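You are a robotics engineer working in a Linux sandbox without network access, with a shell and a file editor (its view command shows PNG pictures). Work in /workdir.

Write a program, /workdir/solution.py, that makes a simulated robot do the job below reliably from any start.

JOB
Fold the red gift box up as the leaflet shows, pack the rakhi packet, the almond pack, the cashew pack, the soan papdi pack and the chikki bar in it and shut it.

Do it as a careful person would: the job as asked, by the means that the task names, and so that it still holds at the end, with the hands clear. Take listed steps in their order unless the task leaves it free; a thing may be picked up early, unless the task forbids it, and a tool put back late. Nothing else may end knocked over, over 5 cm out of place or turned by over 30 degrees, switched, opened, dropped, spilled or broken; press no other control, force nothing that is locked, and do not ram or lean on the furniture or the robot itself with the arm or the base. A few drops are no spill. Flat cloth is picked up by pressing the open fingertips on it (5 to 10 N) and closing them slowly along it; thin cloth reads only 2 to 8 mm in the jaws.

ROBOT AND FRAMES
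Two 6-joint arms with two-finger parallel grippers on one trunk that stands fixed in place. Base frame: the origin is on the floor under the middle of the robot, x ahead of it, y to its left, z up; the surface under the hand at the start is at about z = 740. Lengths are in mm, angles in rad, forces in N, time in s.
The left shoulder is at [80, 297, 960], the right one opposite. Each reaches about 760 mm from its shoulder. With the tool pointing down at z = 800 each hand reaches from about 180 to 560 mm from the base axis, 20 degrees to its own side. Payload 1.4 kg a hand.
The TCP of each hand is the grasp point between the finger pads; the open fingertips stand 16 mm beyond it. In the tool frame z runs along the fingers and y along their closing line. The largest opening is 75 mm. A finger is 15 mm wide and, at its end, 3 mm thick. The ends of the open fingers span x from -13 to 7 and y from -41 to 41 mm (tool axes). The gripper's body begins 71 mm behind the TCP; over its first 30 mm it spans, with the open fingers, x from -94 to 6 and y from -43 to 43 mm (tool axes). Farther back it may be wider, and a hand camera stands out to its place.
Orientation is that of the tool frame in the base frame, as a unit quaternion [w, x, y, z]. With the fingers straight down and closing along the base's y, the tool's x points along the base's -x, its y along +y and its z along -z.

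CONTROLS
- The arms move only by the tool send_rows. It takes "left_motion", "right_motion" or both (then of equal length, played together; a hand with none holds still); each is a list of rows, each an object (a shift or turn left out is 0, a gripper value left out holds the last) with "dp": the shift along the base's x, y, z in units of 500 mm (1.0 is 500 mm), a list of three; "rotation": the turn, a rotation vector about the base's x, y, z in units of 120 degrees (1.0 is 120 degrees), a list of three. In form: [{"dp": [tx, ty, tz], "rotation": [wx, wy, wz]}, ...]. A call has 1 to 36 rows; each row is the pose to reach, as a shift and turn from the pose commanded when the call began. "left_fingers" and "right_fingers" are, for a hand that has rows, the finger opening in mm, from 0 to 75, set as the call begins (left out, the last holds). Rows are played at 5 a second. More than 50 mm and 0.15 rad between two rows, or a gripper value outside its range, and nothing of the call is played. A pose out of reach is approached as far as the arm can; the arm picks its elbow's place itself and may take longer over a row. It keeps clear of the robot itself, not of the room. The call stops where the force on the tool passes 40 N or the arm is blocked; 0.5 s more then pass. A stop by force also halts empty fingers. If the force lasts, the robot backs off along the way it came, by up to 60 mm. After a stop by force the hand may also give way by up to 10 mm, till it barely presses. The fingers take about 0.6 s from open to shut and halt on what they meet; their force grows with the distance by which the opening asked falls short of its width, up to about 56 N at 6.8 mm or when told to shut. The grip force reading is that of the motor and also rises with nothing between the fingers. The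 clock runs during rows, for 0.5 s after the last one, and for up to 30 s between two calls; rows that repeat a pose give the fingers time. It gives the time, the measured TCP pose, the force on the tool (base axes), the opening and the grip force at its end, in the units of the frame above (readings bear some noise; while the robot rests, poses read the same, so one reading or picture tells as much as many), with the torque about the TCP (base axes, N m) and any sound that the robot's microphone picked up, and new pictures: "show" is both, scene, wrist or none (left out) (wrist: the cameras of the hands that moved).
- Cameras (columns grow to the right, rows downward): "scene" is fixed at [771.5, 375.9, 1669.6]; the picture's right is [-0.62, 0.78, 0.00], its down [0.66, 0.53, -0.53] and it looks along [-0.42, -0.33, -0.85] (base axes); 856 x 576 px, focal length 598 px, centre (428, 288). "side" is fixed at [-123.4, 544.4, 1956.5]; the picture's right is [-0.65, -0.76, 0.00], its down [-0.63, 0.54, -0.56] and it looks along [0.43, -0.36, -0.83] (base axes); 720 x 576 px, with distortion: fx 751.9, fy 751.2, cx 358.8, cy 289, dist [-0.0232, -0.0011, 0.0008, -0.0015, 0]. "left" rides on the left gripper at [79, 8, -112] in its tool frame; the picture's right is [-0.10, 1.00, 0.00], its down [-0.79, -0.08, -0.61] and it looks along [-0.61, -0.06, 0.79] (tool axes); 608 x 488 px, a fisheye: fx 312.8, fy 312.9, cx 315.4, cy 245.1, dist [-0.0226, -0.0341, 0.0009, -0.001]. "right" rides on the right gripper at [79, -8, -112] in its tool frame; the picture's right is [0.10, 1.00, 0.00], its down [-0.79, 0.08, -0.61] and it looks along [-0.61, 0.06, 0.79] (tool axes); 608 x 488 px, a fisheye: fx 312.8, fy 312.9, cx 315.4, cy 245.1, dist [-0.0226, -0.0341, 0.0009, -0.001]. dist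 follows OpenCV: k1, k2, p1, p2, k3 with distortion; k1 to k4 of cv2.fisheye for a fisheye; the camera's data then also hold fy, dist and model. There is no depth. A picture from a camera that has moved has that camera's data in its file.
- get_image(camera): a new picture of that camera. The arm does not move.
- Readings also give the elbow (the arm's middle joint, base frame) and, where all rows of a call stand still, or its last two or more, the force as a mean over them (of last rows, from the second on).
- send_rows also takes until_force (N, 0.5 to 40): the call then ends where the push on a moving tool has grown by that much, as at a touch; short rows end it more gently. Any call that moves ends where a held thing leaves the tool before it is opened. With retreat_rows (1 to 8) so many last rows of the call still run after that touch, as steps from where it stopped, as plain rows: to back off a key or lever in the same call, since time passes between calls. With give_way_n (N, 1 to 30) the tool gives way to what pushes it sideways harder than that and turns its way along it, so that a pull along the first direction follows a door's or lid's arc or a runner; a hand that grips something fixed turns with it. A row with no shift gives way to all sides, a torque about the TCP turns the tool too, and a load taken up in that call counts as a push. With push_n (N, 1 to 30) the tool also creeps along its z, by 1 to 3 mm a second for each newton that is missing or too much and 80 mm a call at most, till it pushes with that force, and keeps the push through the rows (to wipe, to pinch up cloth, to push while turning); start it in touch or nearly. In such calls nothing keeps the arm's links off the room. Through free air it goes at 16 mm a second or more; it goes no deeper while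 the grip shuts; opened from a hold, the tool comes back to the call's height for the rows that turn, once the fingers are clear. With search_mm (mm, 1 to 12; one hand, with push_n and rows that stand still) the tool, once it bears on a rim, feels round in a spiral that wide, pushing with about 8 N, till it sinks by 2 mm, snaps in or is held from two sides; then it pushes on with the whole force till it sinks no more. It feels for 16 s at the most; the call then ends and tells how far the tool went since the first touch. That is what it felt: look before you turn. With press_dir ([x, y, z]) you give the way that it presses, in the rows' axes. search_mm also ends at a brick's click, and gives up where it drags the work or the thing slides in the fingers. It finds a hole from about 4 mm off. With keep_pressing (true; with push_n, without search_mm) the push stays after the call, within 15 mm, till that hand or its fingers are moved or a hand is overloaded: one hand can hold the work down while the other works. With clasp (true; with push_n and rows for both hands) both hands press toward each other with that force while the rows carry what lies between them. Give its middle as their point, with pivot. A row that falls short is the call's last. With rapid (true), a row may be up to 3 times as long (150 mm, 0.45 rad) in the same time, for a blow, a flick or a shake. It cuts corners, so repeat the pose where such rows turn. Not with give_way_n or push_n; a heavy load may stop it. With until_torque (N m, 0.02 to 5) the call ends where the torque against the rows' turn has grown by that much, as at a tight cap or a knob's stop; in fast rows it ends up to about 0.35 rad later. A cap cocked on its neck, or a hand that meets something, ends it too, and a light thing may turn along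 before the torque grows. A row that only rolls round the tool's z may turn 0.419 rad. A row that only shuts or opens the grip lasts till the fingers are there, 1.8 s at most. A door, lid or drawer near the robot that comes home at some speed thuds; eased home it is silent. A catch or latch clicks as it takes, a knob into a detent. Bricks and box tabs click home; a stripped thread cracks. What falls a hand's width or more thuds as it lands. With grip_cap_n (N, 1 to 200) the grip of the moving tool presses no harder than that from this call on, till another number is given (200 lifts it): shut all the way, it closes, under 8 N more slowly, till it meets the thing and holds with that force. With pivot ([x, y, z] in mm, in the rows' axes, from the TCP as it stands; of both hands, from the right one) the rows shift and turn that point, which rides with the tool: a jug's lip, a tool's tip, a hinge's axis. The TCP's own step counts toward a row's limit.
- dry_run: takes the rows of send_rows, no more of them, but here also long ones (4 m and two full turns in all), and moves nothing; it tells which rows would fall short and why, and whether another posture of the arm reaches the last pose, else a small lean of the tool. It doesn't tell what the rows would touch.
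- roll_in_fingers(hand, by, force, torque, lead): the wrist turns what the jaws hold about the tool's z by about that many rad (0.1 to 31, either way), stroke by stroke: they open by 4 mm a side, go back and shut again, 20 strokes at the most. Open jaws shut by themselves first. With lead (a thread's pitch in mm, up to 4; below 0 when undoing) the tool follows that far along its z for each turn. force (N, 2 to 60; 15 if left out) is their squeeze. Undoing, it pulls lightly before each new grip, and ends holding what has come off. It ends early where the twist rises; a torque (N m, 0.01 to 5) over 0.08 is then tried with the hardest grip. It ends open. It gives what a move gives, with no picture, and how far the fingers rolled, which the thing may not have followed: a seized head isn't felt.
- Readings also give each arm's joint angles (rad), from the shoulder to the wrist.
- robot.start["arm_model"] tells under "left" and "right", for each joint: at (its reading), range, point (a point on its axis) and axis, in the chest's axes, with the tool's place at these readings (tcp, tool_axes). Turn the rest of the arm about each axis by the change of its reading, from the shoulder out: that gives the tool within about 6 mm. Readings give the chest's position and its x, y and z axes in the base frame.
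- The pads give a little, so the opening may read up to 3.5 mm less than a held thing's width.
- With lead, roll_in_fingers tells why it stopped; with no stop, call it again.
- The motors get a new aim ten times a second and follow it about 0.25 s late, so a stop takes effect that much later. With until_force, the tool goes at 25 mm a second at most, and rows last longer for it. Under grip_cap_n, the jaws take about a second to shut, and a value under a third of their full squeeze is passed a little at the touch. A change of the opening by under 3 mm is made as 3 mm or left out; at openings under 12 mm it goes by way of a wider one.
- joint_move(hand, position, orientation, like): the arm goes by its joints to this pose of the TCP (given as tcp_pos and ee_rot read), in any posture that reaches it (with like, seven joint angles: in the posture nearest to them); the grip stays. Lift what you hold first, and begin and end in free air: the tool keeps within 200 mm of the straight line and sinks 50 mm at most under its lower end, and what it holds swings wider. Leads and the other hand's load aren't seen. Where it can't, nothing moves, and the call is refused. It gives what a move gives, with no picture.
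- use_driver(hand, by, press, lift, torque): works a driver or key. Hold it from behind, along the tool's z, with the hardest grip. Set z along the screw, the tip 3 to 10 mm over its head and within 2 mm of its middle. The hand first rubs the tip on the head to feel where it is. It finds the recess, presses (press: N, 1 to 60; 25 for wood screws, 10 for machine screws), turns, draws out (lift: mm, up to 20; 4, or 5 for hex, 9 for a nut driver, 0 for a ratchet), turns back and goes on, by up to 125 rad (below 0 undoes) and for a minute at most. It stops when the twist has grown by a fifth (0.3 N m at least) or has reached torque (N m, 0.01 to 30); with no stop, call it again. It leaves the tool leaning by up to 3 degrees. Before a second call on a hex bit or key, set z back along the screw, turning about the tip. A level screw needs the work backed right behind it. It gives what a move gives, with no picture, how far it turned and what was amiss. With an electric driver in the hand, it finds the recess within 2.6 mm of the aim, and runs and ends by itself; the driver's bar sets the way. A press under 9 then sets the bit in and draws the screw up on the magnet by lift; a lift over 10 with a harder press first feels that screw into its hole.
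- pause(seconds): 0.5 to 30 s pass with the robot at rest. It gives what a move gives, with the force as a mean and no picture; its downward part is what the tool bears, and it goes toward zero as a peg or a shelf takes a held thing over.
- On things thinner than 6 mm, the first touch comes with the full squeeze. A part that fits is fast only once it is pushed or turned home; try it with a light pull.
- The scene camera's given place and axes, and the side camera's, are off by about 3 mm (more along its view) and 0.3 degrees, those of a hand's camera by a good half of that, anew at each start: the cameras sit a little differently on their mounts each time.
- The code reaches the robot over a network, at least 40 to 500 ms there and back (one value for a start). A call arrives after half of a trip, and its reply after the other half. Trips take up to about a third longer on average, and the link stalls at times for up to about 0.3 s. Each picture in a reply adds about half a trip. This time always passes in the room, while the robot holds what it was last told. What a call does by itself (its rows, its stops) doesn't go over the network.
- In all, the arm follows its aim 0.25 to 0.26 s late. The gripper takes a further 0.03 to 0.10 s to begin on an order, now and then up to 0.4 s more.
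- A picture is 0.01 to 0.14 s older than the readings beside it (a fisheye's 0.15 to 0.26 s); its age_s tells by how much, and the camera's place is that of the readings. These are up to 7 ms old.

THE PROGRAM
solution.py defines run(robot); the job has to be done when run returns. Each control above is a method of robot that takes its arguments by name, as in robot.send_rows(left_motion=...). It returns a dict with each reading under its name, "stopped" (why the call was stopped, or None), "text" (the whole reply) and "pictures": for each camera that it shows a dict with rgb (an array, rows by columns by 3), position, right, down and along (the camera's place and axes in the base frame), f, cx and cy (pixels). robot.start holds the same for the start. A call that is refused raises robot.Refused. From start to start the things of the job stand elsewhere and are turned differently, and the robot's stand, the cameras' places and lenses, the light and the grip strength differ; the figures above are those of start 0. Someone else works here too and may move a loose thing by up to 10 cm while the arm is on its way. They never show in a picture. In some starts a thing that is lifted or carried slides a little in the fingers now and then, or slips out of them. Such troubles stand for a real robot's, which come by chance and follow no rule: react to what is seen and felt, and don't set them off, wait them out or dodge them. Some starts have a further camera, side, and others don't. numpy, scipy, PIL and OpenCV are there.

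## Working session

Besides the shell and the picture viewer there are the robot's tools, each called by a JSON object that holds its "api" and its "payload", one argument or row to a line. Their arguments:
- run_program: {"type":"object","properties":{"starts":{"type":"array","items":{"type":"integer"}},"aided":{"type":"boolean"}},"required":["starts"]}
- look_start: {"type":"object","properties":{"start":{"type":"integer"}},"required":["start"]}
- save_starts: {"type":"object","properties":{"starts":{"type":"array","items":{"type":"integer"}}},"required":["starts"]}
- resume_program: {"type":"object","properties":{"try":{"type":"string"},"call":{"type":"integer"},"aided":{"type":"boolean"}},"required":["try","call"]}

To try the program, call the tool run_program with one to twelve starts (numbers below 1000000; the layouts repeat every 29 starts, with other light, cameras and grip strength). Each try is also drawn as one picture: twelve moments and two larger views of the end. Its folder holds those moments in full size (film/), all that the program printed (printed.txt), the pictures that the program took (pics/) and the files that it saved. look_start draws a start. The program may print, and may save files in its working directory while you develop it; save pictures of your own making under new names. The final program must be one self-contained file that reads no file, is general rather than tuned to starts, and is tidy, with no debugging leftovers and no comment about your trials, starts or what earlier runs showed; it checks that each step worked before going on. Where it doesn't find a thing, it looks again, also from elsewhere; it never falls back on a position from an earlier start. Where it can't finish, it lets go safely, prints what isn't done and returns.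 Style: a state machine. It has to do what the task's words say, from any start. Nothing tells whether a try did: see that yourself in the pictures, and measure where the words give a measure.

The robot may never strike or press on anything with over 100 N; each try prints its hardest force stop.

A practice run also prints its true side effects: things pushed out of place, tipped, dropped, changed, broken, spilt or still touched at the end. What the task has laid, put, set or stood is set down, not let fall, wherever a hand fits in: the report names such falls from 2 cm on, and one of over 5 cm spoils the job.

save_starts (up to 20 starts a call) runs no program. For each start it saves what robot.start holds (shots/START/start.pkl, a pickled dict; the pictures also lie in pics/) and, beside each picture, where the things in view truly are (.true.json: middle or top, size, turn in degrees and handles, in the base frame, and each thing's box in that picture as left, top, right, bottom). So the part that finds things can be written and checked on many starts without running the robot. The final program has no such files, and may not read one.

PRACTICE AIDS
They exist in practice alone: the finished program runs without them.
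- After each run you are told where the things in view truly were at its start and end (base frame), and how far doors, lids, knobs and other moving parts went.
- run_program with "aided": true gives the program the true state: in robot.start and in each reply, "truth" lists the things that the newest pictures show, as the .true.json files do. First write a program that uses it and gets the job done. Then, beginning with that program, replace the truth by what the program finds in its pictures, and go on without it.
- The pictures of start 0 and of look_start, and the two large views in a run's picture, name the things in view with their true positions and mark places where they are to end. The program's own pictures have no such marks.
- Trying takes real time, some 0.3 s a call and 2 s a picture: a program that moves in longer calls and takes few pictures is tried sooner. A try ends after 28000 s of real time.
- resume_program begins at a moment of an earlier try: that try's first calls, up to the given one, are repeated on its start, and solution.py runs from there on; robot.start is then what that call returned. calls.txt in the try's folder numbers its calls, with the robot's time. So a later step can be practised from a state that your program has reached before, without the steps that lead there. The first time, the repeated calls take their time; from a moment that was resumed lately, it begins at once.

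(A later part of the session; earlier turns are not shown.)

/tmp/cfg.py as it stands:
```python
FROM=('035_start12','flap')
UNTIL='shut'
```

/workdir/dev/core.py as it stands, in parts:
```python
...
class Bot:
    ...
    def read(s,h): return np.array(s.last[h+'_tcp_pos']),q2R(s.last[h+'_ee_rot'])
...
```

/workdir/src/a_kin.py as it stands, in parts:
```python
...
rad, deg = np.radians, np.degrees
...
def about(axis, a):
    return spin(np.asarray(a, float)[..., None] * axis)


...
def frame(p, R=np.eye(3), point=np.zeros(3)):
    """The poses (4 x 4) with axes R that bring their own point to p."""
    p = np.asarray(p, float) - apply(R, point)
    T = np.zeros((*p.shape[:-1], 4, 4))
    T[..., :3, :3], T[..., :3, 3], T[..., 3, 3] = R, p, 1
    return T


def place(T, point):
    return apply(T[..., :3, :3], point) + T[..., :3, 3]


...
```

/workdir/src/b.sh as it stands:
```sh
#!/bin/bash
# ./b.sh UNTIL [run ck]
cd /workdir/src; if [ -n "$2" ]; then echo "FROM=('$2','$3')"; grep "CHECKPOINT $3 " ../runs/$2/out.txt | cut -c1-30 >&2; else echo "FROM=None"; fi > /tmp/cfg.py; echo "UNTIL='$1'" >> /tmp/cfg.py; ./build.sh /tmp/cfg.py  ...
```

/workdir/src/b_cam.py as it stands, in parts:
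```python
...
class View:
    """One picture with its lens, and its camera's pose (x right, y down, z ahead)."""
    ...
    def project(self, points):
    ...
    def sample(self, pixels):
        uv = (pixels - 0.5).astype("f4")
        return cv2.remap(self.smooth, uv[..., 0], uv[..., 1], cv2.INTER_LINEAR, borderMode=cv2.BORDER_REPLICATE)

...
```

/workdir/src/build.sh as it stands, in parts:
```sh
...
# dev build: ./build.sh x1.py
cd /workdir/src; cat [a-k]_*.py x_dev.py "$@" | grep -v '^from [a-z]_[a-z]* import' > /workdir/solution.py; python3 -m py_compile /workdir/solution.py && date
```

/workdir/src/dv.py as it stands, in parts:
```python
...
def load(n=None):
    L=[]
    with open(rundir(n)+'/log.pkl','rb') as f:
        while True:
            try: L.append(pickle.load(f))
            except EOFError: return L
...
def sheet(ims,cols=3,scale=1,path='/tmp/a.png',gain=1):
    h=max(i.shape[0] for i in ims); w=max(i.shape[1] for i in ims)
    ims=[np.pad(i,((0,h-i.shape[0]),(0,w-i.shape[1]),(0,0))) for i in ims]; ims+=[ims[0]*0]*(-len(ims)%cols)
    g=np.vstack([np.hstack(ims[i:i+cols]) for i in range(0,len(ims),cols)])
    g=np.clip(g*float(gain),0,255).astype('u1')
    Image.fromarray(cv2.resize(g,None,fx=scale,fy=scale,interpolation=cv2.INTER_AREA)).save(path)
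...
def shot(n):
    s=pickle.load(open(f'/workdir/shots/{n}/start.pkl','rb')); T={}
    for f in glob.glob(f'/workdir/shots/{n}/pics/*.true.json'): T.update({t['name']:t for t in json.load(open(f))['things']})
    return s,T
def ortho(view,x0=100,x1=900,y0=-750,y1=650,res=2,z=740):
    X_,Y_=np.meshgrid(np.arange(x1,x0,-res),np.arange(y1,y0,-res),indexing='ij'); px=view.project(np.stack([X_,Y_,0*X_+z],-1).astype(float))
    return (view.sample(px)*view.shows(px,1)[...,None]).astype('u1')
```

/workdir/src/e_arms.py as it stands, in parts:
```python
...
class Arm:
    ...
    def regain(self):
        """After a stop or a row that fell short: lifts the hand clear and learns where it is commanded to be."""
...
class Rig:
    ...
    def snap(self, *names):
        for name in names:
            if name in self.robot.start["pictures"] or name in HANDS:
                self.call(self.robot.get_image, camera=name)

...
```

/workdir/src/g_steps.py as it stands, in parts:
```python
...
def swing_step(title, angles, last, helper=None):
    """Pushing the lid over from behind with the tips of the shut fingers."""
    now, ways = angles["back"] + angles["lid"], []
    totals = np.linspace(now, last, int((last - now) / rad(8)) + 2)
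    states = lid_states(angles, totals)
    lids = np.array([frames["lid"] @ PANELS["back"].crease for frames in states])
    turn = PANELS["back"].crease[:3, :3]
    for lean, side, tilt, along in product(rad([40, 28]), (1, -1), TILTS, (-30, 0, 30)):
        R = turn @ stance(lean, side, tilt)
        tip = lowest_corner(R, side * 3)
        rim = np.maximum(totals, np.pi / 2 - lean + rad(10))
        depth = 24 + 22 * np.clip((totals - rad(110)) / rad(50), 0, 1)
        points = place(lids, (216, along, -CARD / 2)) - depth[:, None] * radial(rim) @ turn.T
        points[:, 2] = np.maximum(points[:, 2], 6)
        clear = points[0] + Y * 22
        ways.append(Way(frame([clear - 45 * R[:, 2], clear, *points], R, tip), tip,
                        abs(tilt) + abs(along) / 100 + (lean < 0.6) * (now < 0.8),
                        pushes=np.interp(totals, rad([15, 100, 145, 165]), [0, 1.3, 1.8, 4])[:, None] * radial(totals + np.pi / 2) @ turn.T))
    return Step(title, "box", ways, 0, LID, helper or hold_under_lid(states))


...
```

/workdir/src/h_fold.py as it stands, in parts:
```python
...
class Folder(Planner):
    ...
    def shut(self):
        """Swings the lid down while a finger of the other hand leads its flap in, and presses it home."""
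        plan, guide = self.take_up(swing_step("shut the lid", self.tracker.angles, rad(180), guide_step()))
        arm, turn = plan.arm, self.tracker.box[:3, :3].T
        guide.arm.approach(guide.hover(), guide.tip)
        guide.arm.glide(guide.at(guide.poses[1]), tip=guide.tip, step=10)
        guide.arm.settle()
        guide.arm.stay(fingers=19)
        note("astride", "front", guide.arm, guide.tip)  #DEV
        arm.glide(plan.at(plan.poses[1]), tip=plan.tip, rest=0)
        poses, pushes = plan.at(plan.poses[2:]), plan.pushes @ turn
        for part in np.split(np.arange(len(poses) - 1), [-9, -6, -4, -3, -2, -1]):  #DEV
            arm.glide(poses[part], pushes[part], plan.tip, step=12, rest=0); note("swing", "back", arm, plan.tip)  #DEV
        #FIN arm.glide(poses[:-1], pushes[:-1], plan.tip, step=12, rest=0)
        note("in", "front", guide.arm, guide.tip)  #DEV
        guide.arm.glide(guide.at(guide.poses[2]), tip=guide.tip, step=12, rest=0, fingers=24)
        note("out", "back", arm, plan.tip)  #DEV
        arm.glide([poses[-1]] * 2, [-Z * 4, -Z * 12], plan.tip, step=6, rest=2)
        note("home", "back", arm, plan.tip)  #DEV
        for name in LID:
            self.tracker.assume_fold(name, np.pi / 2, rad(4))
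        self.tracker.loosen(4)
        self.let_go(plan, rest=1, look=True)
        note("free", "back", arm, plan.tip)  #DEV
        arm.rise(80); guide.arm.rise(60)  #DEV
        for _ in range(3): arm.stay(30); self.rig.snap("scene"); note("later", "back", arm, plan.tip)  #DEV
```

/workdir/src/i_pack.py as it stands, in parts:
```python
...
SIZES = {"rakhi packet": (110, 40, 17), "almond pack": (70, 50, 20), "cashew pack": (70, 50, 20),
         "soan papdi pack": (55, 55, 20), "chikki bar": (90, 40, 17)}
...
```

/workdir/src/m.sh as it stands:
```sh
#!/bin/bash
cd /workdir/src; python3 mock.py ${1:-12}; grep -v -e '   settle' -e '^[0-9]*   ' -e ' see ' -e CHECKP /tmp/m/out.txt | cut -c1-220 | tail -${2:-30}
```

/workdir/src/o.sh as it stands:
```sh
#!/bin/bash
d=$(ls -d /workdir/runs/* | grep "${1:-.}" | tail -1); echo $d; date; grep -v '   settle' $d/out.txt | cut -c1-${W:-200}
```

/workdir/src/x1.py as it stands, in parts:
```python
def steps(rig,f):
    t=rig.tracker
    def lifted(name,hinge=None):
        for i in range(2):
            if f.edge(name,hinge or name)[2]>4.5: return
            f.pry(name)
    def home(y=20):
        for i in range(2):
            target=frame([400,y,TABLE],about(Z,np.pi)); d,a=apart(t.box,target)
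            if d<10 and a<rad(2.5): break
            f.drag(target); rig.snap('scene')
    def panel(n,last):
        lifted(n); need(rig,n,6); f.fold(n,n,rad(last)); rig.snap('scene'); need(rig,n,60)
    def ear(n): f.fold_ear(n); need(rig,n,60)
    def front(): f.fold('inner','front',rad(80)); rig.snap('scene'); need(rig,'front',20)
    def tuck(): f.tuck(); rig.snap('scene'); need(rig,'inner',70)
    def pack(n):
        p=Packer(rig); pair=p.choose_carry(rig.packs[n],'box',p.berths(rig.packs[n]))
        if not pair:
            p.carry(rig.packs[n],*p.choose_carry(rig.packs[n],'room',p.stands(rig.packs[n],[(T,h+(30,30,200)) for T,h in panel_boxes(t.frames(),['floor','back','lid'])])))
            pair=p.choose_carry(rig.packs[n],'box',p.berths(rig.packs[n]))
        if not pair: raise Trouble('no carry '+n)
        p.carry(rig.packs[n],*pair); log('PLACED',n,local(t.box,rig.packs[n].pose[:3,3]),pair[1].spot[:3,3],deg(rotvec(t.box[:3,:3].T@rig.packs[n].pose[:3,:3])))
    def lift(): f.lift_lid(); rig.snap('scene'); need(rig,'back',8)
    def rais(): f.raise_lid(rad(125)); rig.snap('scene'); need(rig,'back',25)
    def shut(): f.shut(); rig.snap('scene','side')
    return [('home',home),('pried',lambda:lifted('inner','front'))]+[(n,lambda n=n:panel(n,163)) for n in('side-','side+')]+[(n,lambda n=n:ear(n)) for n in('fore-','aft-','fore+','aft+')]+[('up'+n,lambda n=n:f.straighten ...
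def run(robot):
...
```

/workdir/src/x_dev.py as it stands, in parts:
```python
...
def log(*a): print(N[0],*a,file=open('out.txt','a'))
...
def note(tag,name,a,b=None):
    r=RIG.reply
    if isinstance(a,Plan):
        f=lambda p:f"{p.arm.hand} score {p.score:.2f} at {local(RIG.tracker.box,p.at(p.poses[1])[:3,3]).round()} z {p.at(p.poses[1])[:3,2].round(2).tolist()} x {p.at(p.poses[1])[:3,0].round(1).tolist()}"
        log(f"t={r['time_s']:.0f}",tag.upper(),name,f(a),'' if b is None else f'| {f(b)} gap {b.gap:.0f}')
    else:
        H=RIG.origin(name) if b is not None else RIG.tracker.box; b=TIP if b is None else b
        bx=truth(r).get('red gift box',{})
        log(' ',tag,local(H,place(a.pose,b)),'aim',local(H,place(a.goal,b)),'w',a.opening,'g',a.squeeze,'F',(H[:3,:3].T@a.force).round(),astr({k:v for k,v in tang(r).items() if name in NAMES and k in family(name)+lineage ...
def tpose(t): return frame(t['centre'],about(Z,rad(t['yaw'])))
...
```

{"api": "resume_program", "payload": {
  "try": "035_start12",
  "call": 262,
  "aided": true
}}

```text
start 12: the program ran to its end; ended at 672 s after 38 calls; force stops 0; side effects: gift back is still touched; gift left dust is still touched; picture: runs/036_start12/film.png
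truly, at the start (base frame, mm): red gift box middle [408.0, 62.0, 742.0], turned -170.0 degrees; rakhi packet middle [321.0, 450.0, 748.0], turned -17.0 degrees; red gift box inside top [408.0, 61.0, 743.0], turned -170.0 degrees; almond pack middle [437.0, 437.0, 750.0], turned -163.0 degrees; cashew pack middle [535.0, 453.0, 750.0], turned -93.0 degrees; soan papdi pack middle [339.0, 312.0, 750.0], turned -61.0 degrees; chikki bar middle [442.0, -360.0, 748.0], turned -114.0 degrees; red gift box inner wall middle [377.0, 232.0, 742.0], turned to 0.0 degrees (shut 90.0, open 0.0); red gift box right lid wing middle [333.0, -180.0, 742.0], turned to 0.0 degrees (shut 90.0, open 0.0); red gift box lid flap middle [466.0, -257.0, 742.0], turned to -0.0 degrees (shut 90.0, open 0.0); red gift box wall top middle [382.0, 203.0, 742.0], turned to -0.0 degrees (shut 90.0, open 0.0); red gift box front wall middle [387.0, 174.0, 742.0], turned to -0.0 degrees (shut 90.0, open 0.0); red gift box right front ear middle [262.0, 150.0, 742.0], turned to -0.0 degrees (shut 90.0, open 0.0); red gift box lid middle [448.0, -155.0, 741.0], turned to 0.1 degrees (shut 90.0, open 0.0); red gift box left front ear middle [513.0, 196.0, 742.0], turned to -0.0 degrees (shut 90.0, open 0.0); red gift box right back ear middle [302.0, -72.0, 742.0], turned to -0.0 degrees (shut 90.0, open 0.0)
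truly, at the end (base frame, mm): red gift box middle [419.0, 148.0, 832.0], turned -156.0 degrees; rakhi packet middle [321.0, 450.0, 748.0], turned -17.0 degrees; red gift box inside top [418.0, 148.0, 834.0], turned -156.0 degrees; almond pack middle [437.0, 437.0, 750.0], turned -163.0 degrees; cashew pack middle [535.0, 453.0, 750.0], turned -93.0 degrees; soan papdi pack middle [339.0, 312.0, 750.0], turned -61.0 degrees; chikki bar middle [443.0, -372.0, 748.0], turned -115.0 degrees; red gift box back wall middle [417.0, 112.0, 932.0], turned to 49.6 degrees (shut 90.0, open 0.0); red gift box left back ear middle [478.0, 156.0, 928.0], turned to 89.9 degrees (shut 90.0, open 0.0); red gift box right back ear middle [347.0, 98.0, 907.0], turned to 87.1 degrees (shut 90.0, open 0.0); red gift box left side middle [500.0, 208.0, 861.0], turned to 89.4 degrees (shut 90.0, open 0.0); red gift box lid middle [386.0, 142.0, 1031.0], turned to 0.1 degrees (shut 90.0, open 0.0); red gift box right lid wing middle [293.0, 123.0, 1012.0], turned to 94.5 degrees (shut 90.0, open 0.0); red gift box wall top middle [391.0, 230.0, 784.0], turned to 90.1 degrees (shut 90.0, open 0.0); red gift box inner wall middle [403.0, 208.0, 776.0], turned to 89.2 degrees (shut 90.0, open 0.0); red gift box left lid wing middle [465.0, 198.0, 1042.0], turned to 94.9 degrees (shut 90.0, open 0.0)
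truly, parts that move: red gift box inner wall turns from 90 (shut) to 0 (open) degrees: 0 at the start, 0 to 89.2 on the way, 89.2 at the end; red gift box right lid wing turns from 90 (shut) to 0 (open) degrees: 0 at the start, 0 to 95.8 on the way, 94.5 at the end; red gift box lid flap turns from 90 (shut) to 0 (open) degrees: -0 at the start, -0 to 151.6 on the way, 77.9 at the end; red gift box wall top turns from 90 (shut) to 0 (open) degrees: -0 at the start, -0 to 91.5 on the way, 90.1 at the end; red gift box front wall turns from 90 (shut) to 0 (open) degrees: -0 at the start, -0 to 90.5 on the way, 89.5 at the end; red gift box right front ear turns from 90 (shut) to 0 (open) degrees: -0 at the start, -0 to 90.7 on the way, 89.6 at the end; red gift box lid turns from 90 (shut) to 0 (open) degrees: 0.1 at the start, -2.8 to 10.8 on the way, 0.1 at the end; red gift box left front ear turns from 90 (shut) to 0 (open) degrees: -0 at the start, -0 to 89.6 on the way, 89.6 at the end
```

```bash
cd /workdir/src; ./o.sh | cut -c1-200 | tail -42
```

```text
/workdir/runs/036_start12
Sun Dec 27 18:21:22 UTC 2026
262 t=581 FOLD THE BACK WALL UP  right score 0.86 at [ 94. 252.  41.] z [-0.08, 0.4, -0.91] x [-0.0, -0.9, -0.4] | left score 0.67 at [-30. -43.  20.] z [-0.08, -0.49, -0.87] x [0.1, 0.9, -0.5] gap 15
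266 see right 0.91 158 [ 2.6 -2.7] -0.6 
270   pinch [165.8 -97.3  19.3] aim [164.4 -95.3  22.1] w 2.6 g 15.0 F [-0.  0.  0.] flap=78 wing+=94 [398.0, 88.0] -179.0
271   lifted [ 37.5 -97.6 154.6] aim [ 29.4 -95.3 161.7] w 2.6 g 11.6 F [ 2. -1. -4.] lid=3 flap=78 wing+=96 [398.0, 88.0] -179.0
274 see right 0.91 110 [ 3.4 -3.1] -0.7 
275 CHECKPOINT lift front=90 top=91 inner=88 back=17 flap=78 side+=88 fore+=90 aft+=85 wing+=95 side-=89 fore-=90 aft-=90 wing-=94 | truth front=90 top=92 inner=88 flap=78 side+=89 fore+=90 wing+=95 s
275 t=610 SHUT THE LID  right score 1.90 at [ -0. 316.  52.] z [-0.0, 0.64, -0.77] x [-1.0, -0.0, 0.0] | left score 1.58 at [-30. -89.  60.] z [0.0, -0.44, -0.9] x [-1.0, -0.0, 0.0] gap 41
278 see left 0.9 124 [ 2.7 -2.6] -0.5 
284   astride [ -3.9 -29.5  43.5] aim [ -4.8 -30.   44. ] w 19.1 g 0.1 F [ 0. -1. -0.] front=90 top=92 inner=88 side+=89 fore+=90 side-=89 [398.0, 88.0] -179.0
286   swing [-28.    0.5 192.6] aim [-27.3  -0.  189.1] w 0.0 g 44.7 F [ 2. -2.  0.] back=50 lid=2 wing-=95 [385.0, 91.0] 174.0
287   swing [-69.8   4.4 168. ] aim [-74.9  -0.  161.3] w 0.0 g 44.9 F [ 3. -1.  2.] back=90 lid=-3 wing-=95 [382.0, 98.0] 171.0
288   swing [-81.7  13.4 146.8] aim [-95.8  -0.  132.7] w 0.0 g 44.9 F [ 9. -2.  6.] back=90 wing-=95 [386.0, 119.0] 171.0
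289   swing [-82.9  13.4 140.2] aim [-102.7   -0.   117.1] w 0.0 g 44.4 F [12. -3. 11.] back=91 wing-=95 [386.0, 123.0] 170.0
290   swing [-87.9  17.  138.7] aim [-107.3   -0.   101.2] w 0.0 g 44.1 F [17. -4. 16.] back=91 wing-=95 [388.0, 126.0] 172.0
291   swing [-93.8  21.2 138.7] aim [-111.4   -0.    85.7] w 0.0 g 45.1 F [17. -0. 20.] back=91 wing-=95 [391.0, 129.0] 173.0
292   swing [-96.2  23.7 136.6] aim [-114.8   -0.    70.2] w 0.0 g 44.4 F [20. -2. 25.] back=91 wing-=95 [393.0, 131.0] 175.0
292   in [ 37.8 -35.6  32.6] aim [ -4.8 -30.   44. ] w 20.1 g 5.2 F [11. -0.  2.] front=90 top=91 inner=88 fore+=91 side-=89 [393.0, 131.0] 175.0
293   out [-75.1  -5.3  36.1] aim [-114.8   -0.    70.2] w 0.0 g 44.2 F [ 5. -0.  0.] back=91 lid=11 wing-=95 [386.0, 168.0] 169.0
294   home [-62.  -16.8  -3. ] aim [-116.1   -0.    54.4] w 0.0 g 44.6 F [ 6. -1.  7.] back=91 lid=11 [383.0, 161.0] 169.0
295 see right 0.0 60 [ 11.7 -71.6] 11.5 back=90/72 lid=90/3 aft+=86/88
295   free [-74.2  -8.6  84.8] aim [-116.1   -0.   114.4] w 0.0 g 44.3 F [ 8. -1. -1.] back=72 lid=3 [389.0, 157.0] 169.0
298   later [-112.3    2.9  201.1] aim [-116.1   -0.1  194.5] w 0.0 g 43.9 F [1. 1. 1.] back=50 wing+=94 wing-=95 [419.0, 148.0] -156.0
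299   later [-112.4    2.8  201.2] aim [-116.1   -0.1  194.5] w 0.0 g 44.9 F [-0.  2.  0.] back=50 wing+=94 wing-=95 [419.0, 148.0] -156.0
300   later [-112.5    2.8  201.4] aim [-116.1   -0.1  194.5] w 0.0 g 43.9 F [0. 1. 0.] back=50 wing+=94 wing-=95 [419.0, 148.0] -156.0
300 CHECKPOINT shut front=89 top=92 inner=88 back=72 lid=3 flap=90 side+=88 fore+=90 aft+=88 wing+=90 side-=89 fore-=90 aft-=90 wing-=90 | truth top=90 inner=89 back=50 aft+=87 wing+=94 side-=89 aft-=
```

```bash
cd /workdir/src; python3 - <<'E'
s=open('g_steps.py').read()
s=s.replace("depth = 24 + 22 * np.clip((totals - rad(110)) / rad(50), 0, 1)","depth = np.interp(totals, rad([60, 125]), [20, 55])  # sliding down the upright lid keeps the tray on the table")
open('g_steps.py','w').write(s)
s=open('x1.py').read()
s=s.replace("for n in SIZES if 0]","for n in SIZES]")
open('x1.py','w').write(s)
s=open('h_fold.py').read()
s=s.replace("[-9, -6, -4, -3, -2, -1]","[-12, -10, -8, -6, -4, -3, -2, -1]")
open('h_fold.py','w').write(s)
s=open('x_dev.py').read()
s=s.replace("bx.get('centre','')[:2]","bx.get('centre','')")
open('x_dev.py','w').write(s)
E
./b.sh shut 036_start12 lift; ./m.sh
```

```text
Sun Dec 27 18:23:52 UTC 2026
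cpu 1.6574203968048096
275 t=610 PICK UP THE RAKHI PACKET  left score 1.54 at [  83. -367.   20.] z [0.33, -0.1, -0.94] x [-0.9, 0.3, -0.3] 
275 t=610 SET DOWN THE RAKHI PACKET  left score 1.70 at [ 5. 43. 23.] z [0.34, 0.0, -0.94] x [-0.9, -0.0, -0.3] 
286 PLACED rakhi packet [-0.  43.  11.3] [ 0.  43.  11.3] [  -0.   -0. -180.]
286 t=630 PICK UP THE ALMOND PACK  left score 1.72 at [ -35. -351.   20.] z [0.17, 0.05, -0.98] x [-0.9, -0.3, -0.2] 
286 t=630 SET DOWN THE ALMOND PACK  left score 1.58 at [-38. -25.  23.] z [0.17, 0.0, -0.98] x [-1.0, -0.0, -0.2] 
297 PLACED almond pack [-41.  -25.   12.8] [-41.  -25.   12.8] [0. 0. 0.]
297 t=649 PICK UP THE CASHEW PACK  left score 1.73 at [-136. -364.   20.] z [0.01, 0.17, -0.98] x [-0.1, -1.0, -0.2] 
297 t=649 SET DOWN THE CASHEW PACK  left score 1.58 at [ 44. -25.  23.] z [0.17, 0.0, -0.98] x [-1.0, -0.0, -0.2] 
308 PLACED cashew pack [ 41.  -25.   12.8] [ 41.  -25.   12.8] [0. 0. 0.]
308 t=669 PICK UP THE SOAN PAPDI PACK  left score 1.94 at [  63. -227.   20.] z [0.0, 0.0, -1.0] x [-0.9, -0.5, 0.0] 
308 t=669 SET DOWN THE SOAN PAPDI PACK  left score 1.42 at [-36. -23.  42.] z [0.0, 0.0, -1.0] x [-1.0, -0.0, 0.0] 
319 PLACED soan papdi pack [-38.  -23.   32.8] [-38.  -23.   32.8] [ 0.  0. 90.]
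319 t=686 PICK UP THE CHIKKI BAR  right score 1.35 at [-40. 455.  19.] z [-0.22, -0.48, -0.85] x [-0.4, -0.8, 0.5] 
319 t=686 SET DOWN THE CHIKKI BAR  right score 1.38 at [ -8. 423.  20.] z [-0.37, -0.37, -0.85] x [-0.6, -0.6, 0.5] 
330 t=704 PICK UP THE CHIKKI BAR  right score 1.21 at [ -5. 426.  20.] z [0.0, 0.0, -1.0] x [-0.7, -0.7, 0.0] 
330 t=704 SET DOWN THE CHIKKI BAR  right score 0.55 at [ 2. 43. 39.] z [0.0, 0.0, -1.0] x [-1.0, -0.0, 0.0] 
342 PLACED chikki bar [ 0.  43.  28.3] [-0.  43.  28.3] [0. 0. 0.]
342 t=725 SHUT THE LID  right score 1.85 at [ -0. 318.  56.] z [-0.0, 0.64, -0.77] x [-1.0, -0.0, 0.0] | left score 1.93 at [ -0. -89.  60.] z [0.0, -0.44, -0.9] x [-1.0, -0.0, 0.0] gap 49275 CHECKPOINT lift front=90 t
```

{"api": "resume_program", "payload": {
  "try": "036_start12",
  "call": 275,
  "aided": true
}}

```text
start 12: the program ran to its end; ended at 675 s after 36 calls; force stops 0; side effects: none; picture: runs/037_start12/film.png
truly, at the start (base frame, mm): red gift box middle [408.0, 62.0, 742.0], turned -170.0 degrees; rakhi packet middle [321.0, 450.0, 748.0], turned -17.0 degrees; red gift box inside top [408.0, 61.0, 743.0], turned -170.0 degrees; almond pack middle [437.0, 437.0, 750.0], turned -163.0 degrees; cashew pack middle [535.0, 453.0, 750.0], turned -93.0 degrees; soan papdi pack middle [339.0, 312.0, 750.0], turned -61.0 degrees; chikki bar middle [442.0, -360.0, 748.0], turned -114.0 degrees; red gift box inner wall middle [377.0, 232.0, 742.0], turned to 0.0 degrees (shut 90.0, open 0.0); red gift box right lid wing middle [333.0, -180.0, 742.0], turned to 0.0 degrees (shut 90.0, open 0.0); red gift box lid flap middle [466.0, -257.0, 742.0], turned to -0.0 degrees (shut 90.0, open 0.0); red gift box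 wall top middle [382.0, 203.0, 742.0], turned to -0.0 degrees (shut 90.0, open 0.0); red gift box front wall middle [387.0, 174.0, 742.0], turned to -0.0 degrees (shut 90.0, open 0.0); red gift box right front ear middle [262.0, 150.0, 742.0], turned to -0.0 degrees (shut 90.0, open 0.0); red gift box lid middle [448.0, -155.0, 741.0], turned to 0.1 degrees (shut 90.0, open 0.0); red gift box left front ear middle [513.0, 196.0, 742.0], turned to -0.0 degrees (shut 90.0, open 0.0); red gift box right back ear middle [302.0, -72.0, 742.0], turned to -0.0 degrees (shut 90.0, open 0.0)
truly, at the end (base frame, mm): red gift box middle [398.0, 88.0, 741.0], turned -179.0 degrees; rakhi packet middle [400.0, 44.0, 751.0], turned 1.0 degrees; red gift box inside top [398.0, 86.0, 743.0], turned -179.0 degrees; almond pack middle [438.0, 113.0, 753.0], turned -180.0 degrees; cashew pack middle [524.0, 451.0, 750.0], turned -93.0 degrees; soan papdi pack middle [339.0, 312.0, 750.0], turned -61.0 degrees; chikki bar middle [443.0, -372.0, 748.0], turned -115.0 degrees; red gift box right lid wing middle [306.0, -126.0, 802.0], turned to 95.0 degrees (shut 90.0, open 0.0); red gift box lid flap middle [402.0, -203.0, 827.0], turned to 77.9 degrees (shut 90.0, open 0.0); red gift box lid middle [401.0, -127.0, 782.0], turned to -1.3 degrees (shut 90.0, open 0.0); red gift box right back ear middle [327.0, 2.0, 768.0], turned to 85.8 degrees (shut 90.0, open 0.0); red gift box back wall middle [400.0, -24.0, 750.0], turned to 18.1 degrees (shut 90.0, open 0.0); red gift box left lid wing middle [496.0, -124.0, 802.0], turned to 95.3 degrees (shut 90.0, open 0.0); red gift box left back ear middle [472.0, 5.0, 768.0], turned to 89.1 degrees (shut 90.0, open 0.0); red gift box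 right side middle [297.0, 87.0, 768.0], turned to 89.4 degrees (shut 90.0, open 0.0); red gift box front wall middle [397.0, 175.0, 768.0], turned to 89.5 degrees (shut 90.0, open 0.0)
truly, parts that move: red gift box inner wall turns from 90 (shut) to 0 (open) degrees: 0 at the start, 0 to 87.8 on the way, 87.8 at the end; red gift box right lid wing turns from 90 (shut) to 0 (open) degrees: 0 at the start, 0 to 95.8 on the way, 95 at the end; red gift box lid flap turns from 90 (shut) to 0 (open) degrees: -0 at the start, -0 to 77.9 on the way, 77.9 at the end; red gift box wall top turns from 90 (shut) to 0 (open) degrees: -0 at the start, -0 to 91.5 on the way, 91.5 at the end; red gift box front wall turns from 90 (shut) to 0 (open) degrees: -0 at the start, -0 to 89.5 on the way, 89.5 at the end; red gift box right front ear turns from 90 (shut) to 0 (open) degrees: -0 at the start, -0 to 89.6 on the way, 89.6 at the end; red gift box lid turns from 90 (shut) to 0 (open) degrees: 0.1 at the start, -1.3 to 7 on the way, -1.3 at the end; red gift box left front ear turns from 90 (shut) to 0 (open) degrees: -0 at the start, -0 to 89.6 on the way, 89.6 at the end
the left arm was stopped on its way
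```

```bash
cd /workdir/src; ./o.sh | cut -c1-200 | grep -e PLACED -e STOP -e TROUB -e REACH; ./o.sh | tail -22
```

```text
289 PLACED rakhi packet [ 0.5 41.5 11. ] [ 0.  43.  11.3] [  -0.    -0.  -179.4]
303 PLACED almond pack [-38.  -27.3  13. ] [-41.  -25.   12.8] [ 0.   0.  -0.4]
311 STOP left stopped in row 1 (left hand): the held thing left the tool; the commanded pose is now the measured one
311 TROUBLE the left arm was stopped on its way
280   grip [-4.1 -1.  -5.9] aim [-4.8 -0.  -5. ] w 39.3 g 10.9 F [ 0. -0.  0.]  [398.0, 88.0, 741.0] -179.0
283 see left 0.91 120 [ 2.2 -2.6] -0.6 
287   down [ 4.8 43.7  8.8] aim [ 4.8 43.   6.3] w 38.9 g 10.8 F [ 1. -0.  7.]  [398.0, 88.0, 741.0] -179.0
289 see left 0.9 131 [ 2.1 -2.5] -0.6 
289 PLACED rakhi packet [ 0.5 41.5 11. ] [ 0.  43.  11.3] [  -0.    -0.  -179.4]
289 CHECKPOINT rakhi front=90 top=91 inner=88 back=17 flap=78 side+=89 fore+=90 aft+=87 wing+=96 side-=89 fore-=90 aft-=90 wing-=94 | truth front=90 top=92 inner=88 back=18 side+=89 aft+=86 wing+=95 s
289 t=636 PICK UP THE ALMOND PACK  left score 1.72 at [ -36. -350.   20.] z [0.17, 0.05, -0.98] x [-0.9, -0.3, -0.2] 
289 t=636 SET DOWN THE ALMOND PACK  left score 1.46 at [-38. -25.  23.] z [0.17, 0.0, -0.98] x [-1.0, -0.0, -0.2] 
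291 see left 0.0 0 [ 2.1 -2.5] -0.6 
295   grip [ 5.2 -2.4 -7. ] aim [ 6.5  0.  -6.5] w 49.5 g 16.5 F [2. 1. 1.]  [398.0, 88.0, 741.0] -179.0
298 see left 0.81 79 [ 2.  -2.5] -0.6 
301   down [-34.2 -25.9   4.8] aim [-34.5 -25.    6.3] w 49.5 g 17.3 F [ 0. -0.  4.]  [398.0, 88.0, 741.0] -179.0
303 see left 0.88 93 [ 2.2 -2.6] -0.6 
303 PLACED almond pack [-38.  -27.3  13. ] [-41.  -25.   12.8] [ 0.   0.  -0.4]
303 CHECKPOINT almond front=90 top=92 inner=88 back=17 flap=78 side+=89 fore+=90 aft+=87 wing+=96 side-=89 fore-=90 aft-=90 wing-=94 | truth front=90 top=92 inner=88 side+=89 fore+=90 wing+=95 side-=8
303 t=661 PICK UP THE CASHEW PACK  left score 1.73 at [-137. -363.   20.] z [0.01, 0.17, -0.98] x [-0.1, -1.0, -0.2] 
303 t=661 SET DOWN THE CASHEW PACK  left score 1.49 at [ 44. -25.  23.] z [0.17, 0.0, -0.98] x [-1.0, -0.0, -0.2] 
305 see left 0.0 0 [ 2.2 -2.6] -0.6 
309   grip [ 9.1  0.5 -9.7] aim [ 6.5  0.  -6.5] w 49.8 g 15.5 F [-0.  1.  3.]  [398.0, 88.0, 741.0] -179.0
311 HEARD stopped in row 1 (left hand): the held thing left the tool; the commanded pose is now the measured one
311 STOP left stopped in row 1 (left hand): the held thing left the tool; the commanded pose is now the measured one
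311 TROUBLE the left arm was stopped on its way
```

```bash
cd /workdir/src; cat > /tmp/v.py <<'E'
from dv import *
L=load('37_12')
for d in L:
    if d['n']>=308 or 280<=d['n']<=287: print(d['n'],d['time_s'],d['left_tcp_pos'],d['left_contact_force'],d['left_gripper_width'],d['left_finger_force'],d['stopped'],d['kw'])
print(L[-1]['text'][:900])
E
PYTHONPATH=$PYTHONPATH:. python3 /tmp/v.py
```

```text
280 621.0 [311.5, 458.1, 759.8] [0.2, -0.3, 0.5] 39.3 10.9 None {'left_fingers': 0.0, 'grip_cap_n': 15}
281 622.1 [311.6, 458.4, 806.0] [-0.5, -0.1, -1.9] 39.3 11.6 None {}
282 625.6 [388.4, 35.5, 833.3] [-1.4, 2.5, -0.2] 38.9 10.7 None {}
283 626.7 [388.3, 35.4, 833.4] [-2.0, 1.5, 0.5] 38.9 11.0 None {'show': 'wrist'}
284 628.0 [392.6, 36.7, 837.8] [2.1, -1.9, -2.6] 38.9 10.9 None {}
285 629.6 [393.5, 33.7, 792.9] [0.7, 0.0, 0.2] 38.9 10.3 None {}
286 630.6 [391.7, 34.7, 790.7] [0.8, -0.5, -0.4] 38.9 10.7 None {}
287 632.3 [392.6, 34.1, 771.6] [-0.7, 0.0, 6.6] 38.9 10.8 None {}
308 669.2 [532.1, 452.3, 759.3] [0.5, 0.2, 1.2] 73.6 0.1 None {}
309 672.7 [532.9, 452.0, 757.5] [1.4, 0.3, 2.8] 49.8 15.5 None {'left_fingers': 0.0, 'grip_cap_n': 15}
310 673.8 [528.7, 450.9, 799.8] [-0.8, -1.1, -2.0] 50.2 0.0 None {}
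311 675.3 [530.3, 435.1, 804.3] [-1.6, -0.4, 0.5] 26.4 0.1 stopped in row 1 (left hand): the held thing left the tool; the commanded pose is now the measured one {}
time_s: 675.3
left_tcp_pos: [530.3, 435.1, 804.3]
left_ee_rot: [0.081, -0.672, 0.734, 0.058]
left_contact_force: [-1.6, -0.4, 0.5]
left_ft_torque: [-0.01, -0.06, 0.05]
left_gripper_width: 26.4
left_finger_force: 0.1
left_joint angles: [-0.304, 0.967, 0.0, 1.087, 0.99, 1.744, 1.171]
left_elbow: [286.0, 371.0, 1110.0]
right_tcp_pos: [307.3, -113.9, 935.9]
right_ee_rot: [0.03, -0.664, 0.742, 0.087]
right_contact_force: [0.6, 0.2, -0.6]
right_ft_torque: [0.03, 0.01, -0.01]
right_gripper_width: 39.6
right_finger_force: 0.0
right_joint angles: [0.651, 0.227, 0.0, 1.73, 1.138, 1.393, -0.805]
right_elbow: [123.0, -252.1, 1217.0]
left joints allow a turn about the tool's z of: [3.316, -0.873]
chest position: [0.0, 0.0, 960.0]
chest axes: [[1.0, 0.0, 0.0], [0.0, 1.0, 0.0], [0.0, 0.0, 1.0]]
stops so far: 2, the hardest at 40 N
stopped in row 1 (left hand): the held thing left the tool; the commande
```

```bash
cd /workdir/src; python3 - <<'E'
s=open('x1.py').read()
s=s.replace("    def pack(n):","""    def pack(n):
        for i in range(3):
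            try: return pack1(n)
            except Trouble as e:
                log('RETRY',e); rig.packs[n].held=False
                for a in rig.arms: a.burden=np.zeros((0,4)); a.regain()
                rig.snap('scene','side')
    def pack1(n):""")
open('x1.py','w').write(s)
E
./b.sh shut 037_start12 almond; ./m.sh 12 2
```

```text
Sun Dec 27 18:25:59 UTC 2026
cpu 1.3965730667114258
348 PLACED chikki bar [ 0.5 41.4 28.3] [ 0.5 41.4 28.3] [0. 0. 0.]
348 t=736 SHUT THE LID  right score 1.85 at [ -0. 318.  56.] z [-0.0, 0.64, -0.77] x [-1.0, -0.0, 0.0] | left score 1.93 at [ -0. -89.  60.] z [0.0, -0.44, -0.9] x [-1.0, -0.0, 0.0] gap 49303 CHECKPOINT almond front=90
```

{"api": "resume_program", "payload": {
  "try": "037_start12",
  "call": 303,
  "aided": true
}}

```text
start 12: the program ran to its end; ended at 824 s after 89 calls; force stops 0; side effects: none; picture: runs/038_start12/film.png
truly, at the start (base frame, mm): red gift box middle [408.0, 62.0, 742.0], turned -170.0 degrees; rakhi packet middle [321.0, 450.0, 748.0], turned -17.0 degrees; red gift box inside top [408.0, 61.0, 743.0], turned -170.0 degrees; almond pack middle [437.0, 437.0, 750.0], turned -163.0 degrees; cashew pack middle [535.0, 453.0, 750.0], turned -93.0 degrees; soan papdi pack middle [339.0, 312.0, 750.0], turned -61.0 degrees; chikki bar middle [442.0, -360.0, 748.0], turned -114.0 degrees; red gift box inner wall middle [377.0, 232.0, 742.0], turned to 0.0 degrees (shut 90.0, open 0.0); red gift box right lid wing middle [333.0, -180.0, 742.0], turned to 0.0 degrees (shut 90.0, open 0.0); red gift box lid flap middle [466.0, -257.0, 742.0], turned to -0.0 degrees (shut 90.0, open 0.0); red gift box wall top middle [382.0, 203.0, 742.0], turned to -0.0 degrees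 (shut 90.0, open 0.0); red gift box front wall middle [387.0, 174.0, 742.0], turned to -0.0 degrees (shut 90.0, open 0.0); red gift box right front ear middle [262.0, 150.0, 742.0], turned to -0.0 degrees (shut 90.0, open 0.0); red gift box lid middle [448.0, -155.0, 741.0], turned to 0.1 degrees (shut 90.0, open 0.0); red gift box left front ear middle [513.0, 196.0, 742.0], turned to -0.0 degrees (shut 90.0, open 0.0); red gift box right back ear middle [302.0, -72.0, 742.0], turned to -0.0 degrees (shut 90.0, open 0.0)
truly, at the end (base frame, mm): red gift box middle [398.0, 91.0, 741.0], turned -180.0 degrees; rakhi packet middle [400.0, 47.0, 751.0], turned 1.0 degrees; red gift box inside top [398.0, 89.0, 743.0], turned -180.0 degrees; almond pack middle [439.0, 117.0, 753.0], turned -180.0 degrees; cashew pack middle [353.0, 117.0, 753.0], turned -180.0 degrees; soan papdi pack middle [434.0, 116.0, 773.0], turned -89.0 degrees; chikki bar middle [398.0, 49.0, 768.0], turned -180.0 degrees; red gift box wall top middle [397.0, 174.0, 794.0], turned to 91.4 degrees (shut 90.0, open 0.0); red gift box front wall middle [397.0, 178.0, 768.0], turned to 89.5 degrees (shut 90.0, open 0.0); red gift box lid flap middle [397.0, 166.0, 769.0], turned to 86.5 degrees (shut 90.0, open 0.0); red gift box inner wall middle [397.0, 171.0, 768.0], turned to 87.8 degrees (shut 90.0, open 0.0); red gift box right front ear middle [325.0, 174.0, 768.0], turned to 89.6 degrees (shut 90.0, open 0.0); red gift box lid middle [398.0, 84.0, 793.0], turned to 93.3 degrees (shut 90.0, open 0.0); red gift box left lid wing middle [493.0, 88.0, 772.0], turned to 95.2 degrees (shut 90.0, open 0.0); red gift box right lid wing middle [303.0, 86.0, 772.0], turned to 94.8 degrees (shut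 90.0, open 0.0); red gift box back wall middle [399.0, 3.0, 768.0], turned to 87.7 degrees (shut 90.0, open 0.0)
truly, parts that move: red gift box inner wall turns from 90 (shut) to 0 (open) degrees: 0 at the start, 0 to 87.8 on the way, 87.8 at the end; red gift box right lid wing turns from 90 (shut) to 0 (open) degrees: 0 at the start, 0 to 95 on the way, 94.8 at the end; red gift box lid flap turns from 90 (shut) to 0 (open) degrees: -0 at the start, -0 to 102.1 on the way, 86.5 at the end; red gift box wall top turns from 90 (shut) to 0 (open) degrees: -0 at the start, -0 to 91.5 on the way, 91.4 at the end; red gift box front wall turns from 90 (shut) to 0 (open) degrees: -0 at the start, -0 to 89.5 on the way, 89.5 at the end; red gift box right front ear turns from 90 (shut) to 0 (open) degrees: -0 at the start, -0 to 89.6 on the way, 89.6 at the end; red gift box lid turns from 90 (shut) to 0 (open) degrees: 0.1 at the start, -1.3 to 94.1 on the way, 93.3 at the end; red gift box left front ear turns from 90 (shut) to 0 (open) degrees: -0 at the start, -0 to 89.6 on the way, 89.6 at the end
```

```bash
cd /workdir/src; ./o.sh | cut -c1-200 | grep -e PLACED -e STOP -e TROUB -e REACH -e RETRY; ./o.sh | tail -23
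```

```text
320 PLACED cashew pack [ 45.7 -27.9  13. ] [ 41.  -25.   12.8] [ 0.   0.  -0.4]
337 PLACED soan papdi pack [-35.5 -26.3  33. ] [-36.3 -24.3  32.8] [ 0.   0.  90.6]
368 PLACED chikki bar [ 0.7 39.9 28. ] [-0.1 41.5 28.3] [ 0.   0.  -0.5]
368 PLACED chikki bar [ 0.7 39.9 28. ] [-0.1 41.5 28.3] [ 0.   0.  -0.5]
368 CHECKPOINT chikki front=89 top=91 inner=87 back=17 flap=78 side+=89 fore+=90 aft+=87 wing+=95 side-=89 fore-=90 aft-=90 wing-=94 | truth front=90 top=92 inner=88 back=18 side+=89 fore+=90 aft+=86 
368 t=765 SHUT THE LID  right score 1.85 at [ -0. 318.  56.] z [-0.01, 0.64, -0.77] x [-1.0, -0.0, 0.0] | left score 1.93 at [ -0. -89.  60.] z [0.0, -0.44, -0.9] x [-1.0, -0.0, 0.0] gap 42
371 see left 0.9 161 [ 1.2 -2.1] -0.5 
374   astride [-3.5 -1.4 43.5] aim [-4.8 -0.  44. ] w 18.5 g 0.0 F [-0.  0.  1.] front=90 top=92 inner=88 side+=89 fore+=90 side-=89 [398.0, 88.0, 741.0] -179.0
376   swing [ 43.1   0.6 186.2] aim [ 43.   -0.  180.5] w 0.0 g 42.6 F [ 2. -4. -0.] lid=9 flap=78 wing+=95 wing-=95 [398.0, 89.0, 741.0] -179.0
377   swing [ -5.4  -0.1 181.9] aim [ -4.5  -0.  177. ] w 0.0 g 42.7 F [ 3. -2. -1.] lid=9 flap=78 wing+=95 wing-=95 [398.0, 89.0, 741.0] -179.0
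378   swing [-35.3   0.8 165.6] aim [-37.6  -0.  162.5] w 0.0 g 42.8 F [ 4. -3.  0.] lid=13 flap=78 wing+=95 wing-=95 [398.0, 92.0, 741.0] -180.0
379   swing [-59.4   1.5 147.5] aim [-60.9  -0.  141.6] w 0.0 g 42.6 F [ 2. -1.  2.] lid=28 flap=78 wing+=95 wing-=95 [398.0, 92.0, 741.0] -180.0
380   swing [-83.3   1.  128.9] aim [-82.3  -0.  121.8] w 0.0 g 42.3 F [ 2. -2.  1.] back=90 lid=44 flap=78 wing+=95 wing-=95 [398.0, 92.0, 741.0] -180.0
381   swing [-92.3   1.4 117.5] aim [-90.9  -0.  110. ] w 0.0 g 42.6 F [ 2. -1.  2.] back=90 lid=52 flap=78 wing+=95 wing-=95 [398.0, 92.0, 741.0] -180.0
382   swing [-96.7   1.7 107. ] aim [-97.7  -0.   97. ] w 0.0 g 42.1 F [ 4. -3.  3.] back=90 lid=58 flap=83 wing+=95 wing-=95 [398.0, 92.0, 741.0] -180.0
383   swing [-100.2    2.    89.2] aim [-102.8   -0.    83.3] w 0.0 g 42.6 F [1. 2. 6.] back=90 lid=68 flap=95 wing+=95 wing-=95 [398.0, 91.0, 741.0] -180.0
384   swing [-101.2    2.7   69.4] aim [-105.9   -0.    69. ] w 0.0 g 42.9 F [ 0. -0.  3.] back=89 lid=81 flap=102 wing+=95 wing-=95 [398.0, 91.0, 741.0] -180.0
384   in [-0.1 -1.4 40.9] aim [-4.8 -0.  44. ] w 18.5 g 0.1 F [ 1. -0.  1.] front=90 top=91 inner=88 fore+=90 [398.0, 91.0, 741.0] -180.0
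385   out [-100.8    2.8   68.6] aim [-105.9   -0.    69. ] w 0.0 g 42.5 F [-0. -0.  4.] back=89 lid=82 flap=95 wing+=95 wing-=95 [398.0, 91.0, 741.0] -180.0
386   home [-97.3   0.4  46. ] aim [-107.1   -0.    54.4] w 0.0 g 42.8 F [-1.  2. 13.] back=88 lid=94 flap=86 wing+=95 wing-=95 [398.0, 91.0, 741.0] -180.0
387 see right 0.74 35 [-0.4  1.3] -0.4 lid=90/93 flap=90/86 wing+=90/95 wing-=90/95
387   free [-98.6   4.5 118.5] aim [-100.2    1.5  114.8] w 0.0 g 43.0 F [ 1. -0. -1.] back=88 lid=93 flap=86 wing+=95 wing-=95 [398.0, 91.0, 741.0] -180.0
390   later [-99.5   5.4 199.5] aim [-100.2    1.5  194.9] w 0.0 g 42.4 F [-0. -1. -0.] back=88 lid=93 flap=86 wing+=95 wing-=95 [398.0, 91.0, 741.0] -180.0
391   later [-99.5   5.5 200.2] aim [-100.2    1.5  194.9] w 0.0 g 42.0 F [ 0. -0. -2.] back=88 lid=93 flap=86 wing+=95 wing-=95 [398.0, 91.0, 741.0] -180.0
392   later [-99.5   5.5 200.8] aim [-100.2    1.5  194.9] w 0.0 g 42.4 F [-1.  1. -2.] back=88 lid=93 flap=86 wing+=95 wing-=95 [398.0, 91.0, 741.0] -180.0
392 CHECKPOINT shut front=89 top=91 inner=87 back=90 lid=93 flap=86 side+=89 fore+=88 aft+=87 wing+=95 side-=89 fore-=90 aft-=90 wing-=95 | truth front=90 top=91 inner=88 back=88 lid=93 flap=86 fore+=
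```

{"api": "save_starts", "payload": {
  "starts": [29,30,31,32,33,34,35,36,37,38,39,40,41,42,43,44,45,46,47,48]
}}

```text
shots/29: start.pkl, pics/000_scene.true.json, pics/000_right.true.json, pics/000_left.true.json, pics/000_side.true.json
shots/30: start.pkl, pics/000_scene.true.json, pics/000_right.true.json, pics/000_left.true.json, pics/000_side.true.json
shots/31: start.pkl, pics/000_scene.true.json, pics/000_right.true.json, pics/000_left.true.json, pics/000_side.true.json
shots/32: start.pkl, pics/000_scene.true.json, pics/000_right.true.json, pics/000_left.true.json, pics/000_side.true.json
shots/33: start.pkl, pics/000_scene.true.json, pics/000_right.true.json, pics/000_left.true.json, pics/000_side.true.json
shots/34: start.pkl, pics/000_scene.true.json, pics/000_right.true.json, pics/000_left.true.json, pics/000_side.true.json
shots/35: start.pkl, pics/000_scene.true.json, pics/000_right.true.json, pics/000_left.true.json, pics/000_side.true.json
shots/36: start.pkl, pics/000_scene.true.json, pics/000_right.true.json, pics/000_left.true.json, pics/000_side.true.json
shots/37: start.pkl, pics/000_scene.true.json, pics/000_right.true.json, pics/000_left.true.json, pics/000_side.true.json
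shots/38: start.pkl, pics/000_scene.true.json, pics/000_right.true.json, pics/000_left.true.json, pics/000_side.true.json
shots/39: start.pkl, pics/000_scene.true.json, pics/000_right.true.json, pics/000_left.true.json, pics/000_side.true.json
shots/40: start.pkl, pics/000_scene.true.json, pics/000_right.true.json, pics/000_left.true.json, pics/000_side.true.json
shots/41: start.pkl, pics/000_scene.true.json, pics/000_right.true.json, pics/000_left.true.json, pics/000_side.true.json
shots/42: start.pkl, pics/000_scene.true.json, pics/000_right.true.json, pics/000_left.true.json, pics/000_side.true.json
shots/43: start.pkl, pics/000_scene.true.json, pics/000_right.true.json, pics/000_left.true.json, pics/000_side.true.json
shots/44: start.pkl, pics/000_scene.true.json, pics/000_right.true.json, pics/000_left.true.json, pics/000_side.true.json
shots/45: start.pkl, pics/000_scene.true.json, pics/000_right.true.json, pics/000_left.true.json, pics/000_side.true.json
shots/46: start.pkl, pics/000_scene.true.json, pics/000_right.true.json, pics/000_left.true.json, pics/000_side.true.json
shots/47: start.pkl, pics/000_scene.true.json, pics/000_right.true.json, pics/000_left.true.json, pics/000_side.true.json
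shots/48: start.pkl, pics/000_scene.true.json, pics/000_right.true.json, pics/000_left.true.json, pics/000_side.true.json
```

```bash
cd /workdir/src; cat > /tmp/v.py <<'E'
from dv import *
from i_pack import SIZES
rows=[[] for _ in SIZES]
for n in list(range(0,49)):
    s,T=shot(n); v=View('scene',s['pictures']['scene'])
    o=ortho(v,340,600,-400,500,4).reshape(-1,3).astype(float); sat=(o.max(1)-o.min(1))/(o.max(1)+1); o=o[(sat<.3)&(o.max(1)>50)]; w=np.median(o,0)
    for i,k in enumerate(SIZES):
        if k not in T: rows[i].append(np.zeros((44,62,3),'u1')); continue
        P=frame(T[k]['centre'],about(Z,rad(T[k]['yaw']))); g=np.stack(np.meshgrid(np.arange(-62,62,2.),np.arange(-44,44,2.),[SIZES[k][2]/2]),-1)[:,:,0]
        rows[i].append(np.clip(v.sample(v.project(place(P,g)))/w*150,0,255).astype('u1'))
ims=[im for a in(0,25) for r in rows for im in (r+[r[0]*0])[a:a+25]]
sheet(ims,25,1.0)
E
PYTHONPATH=$PYTHONPATH:. python3 /tmp/v.py
```

```text
(no output)
```

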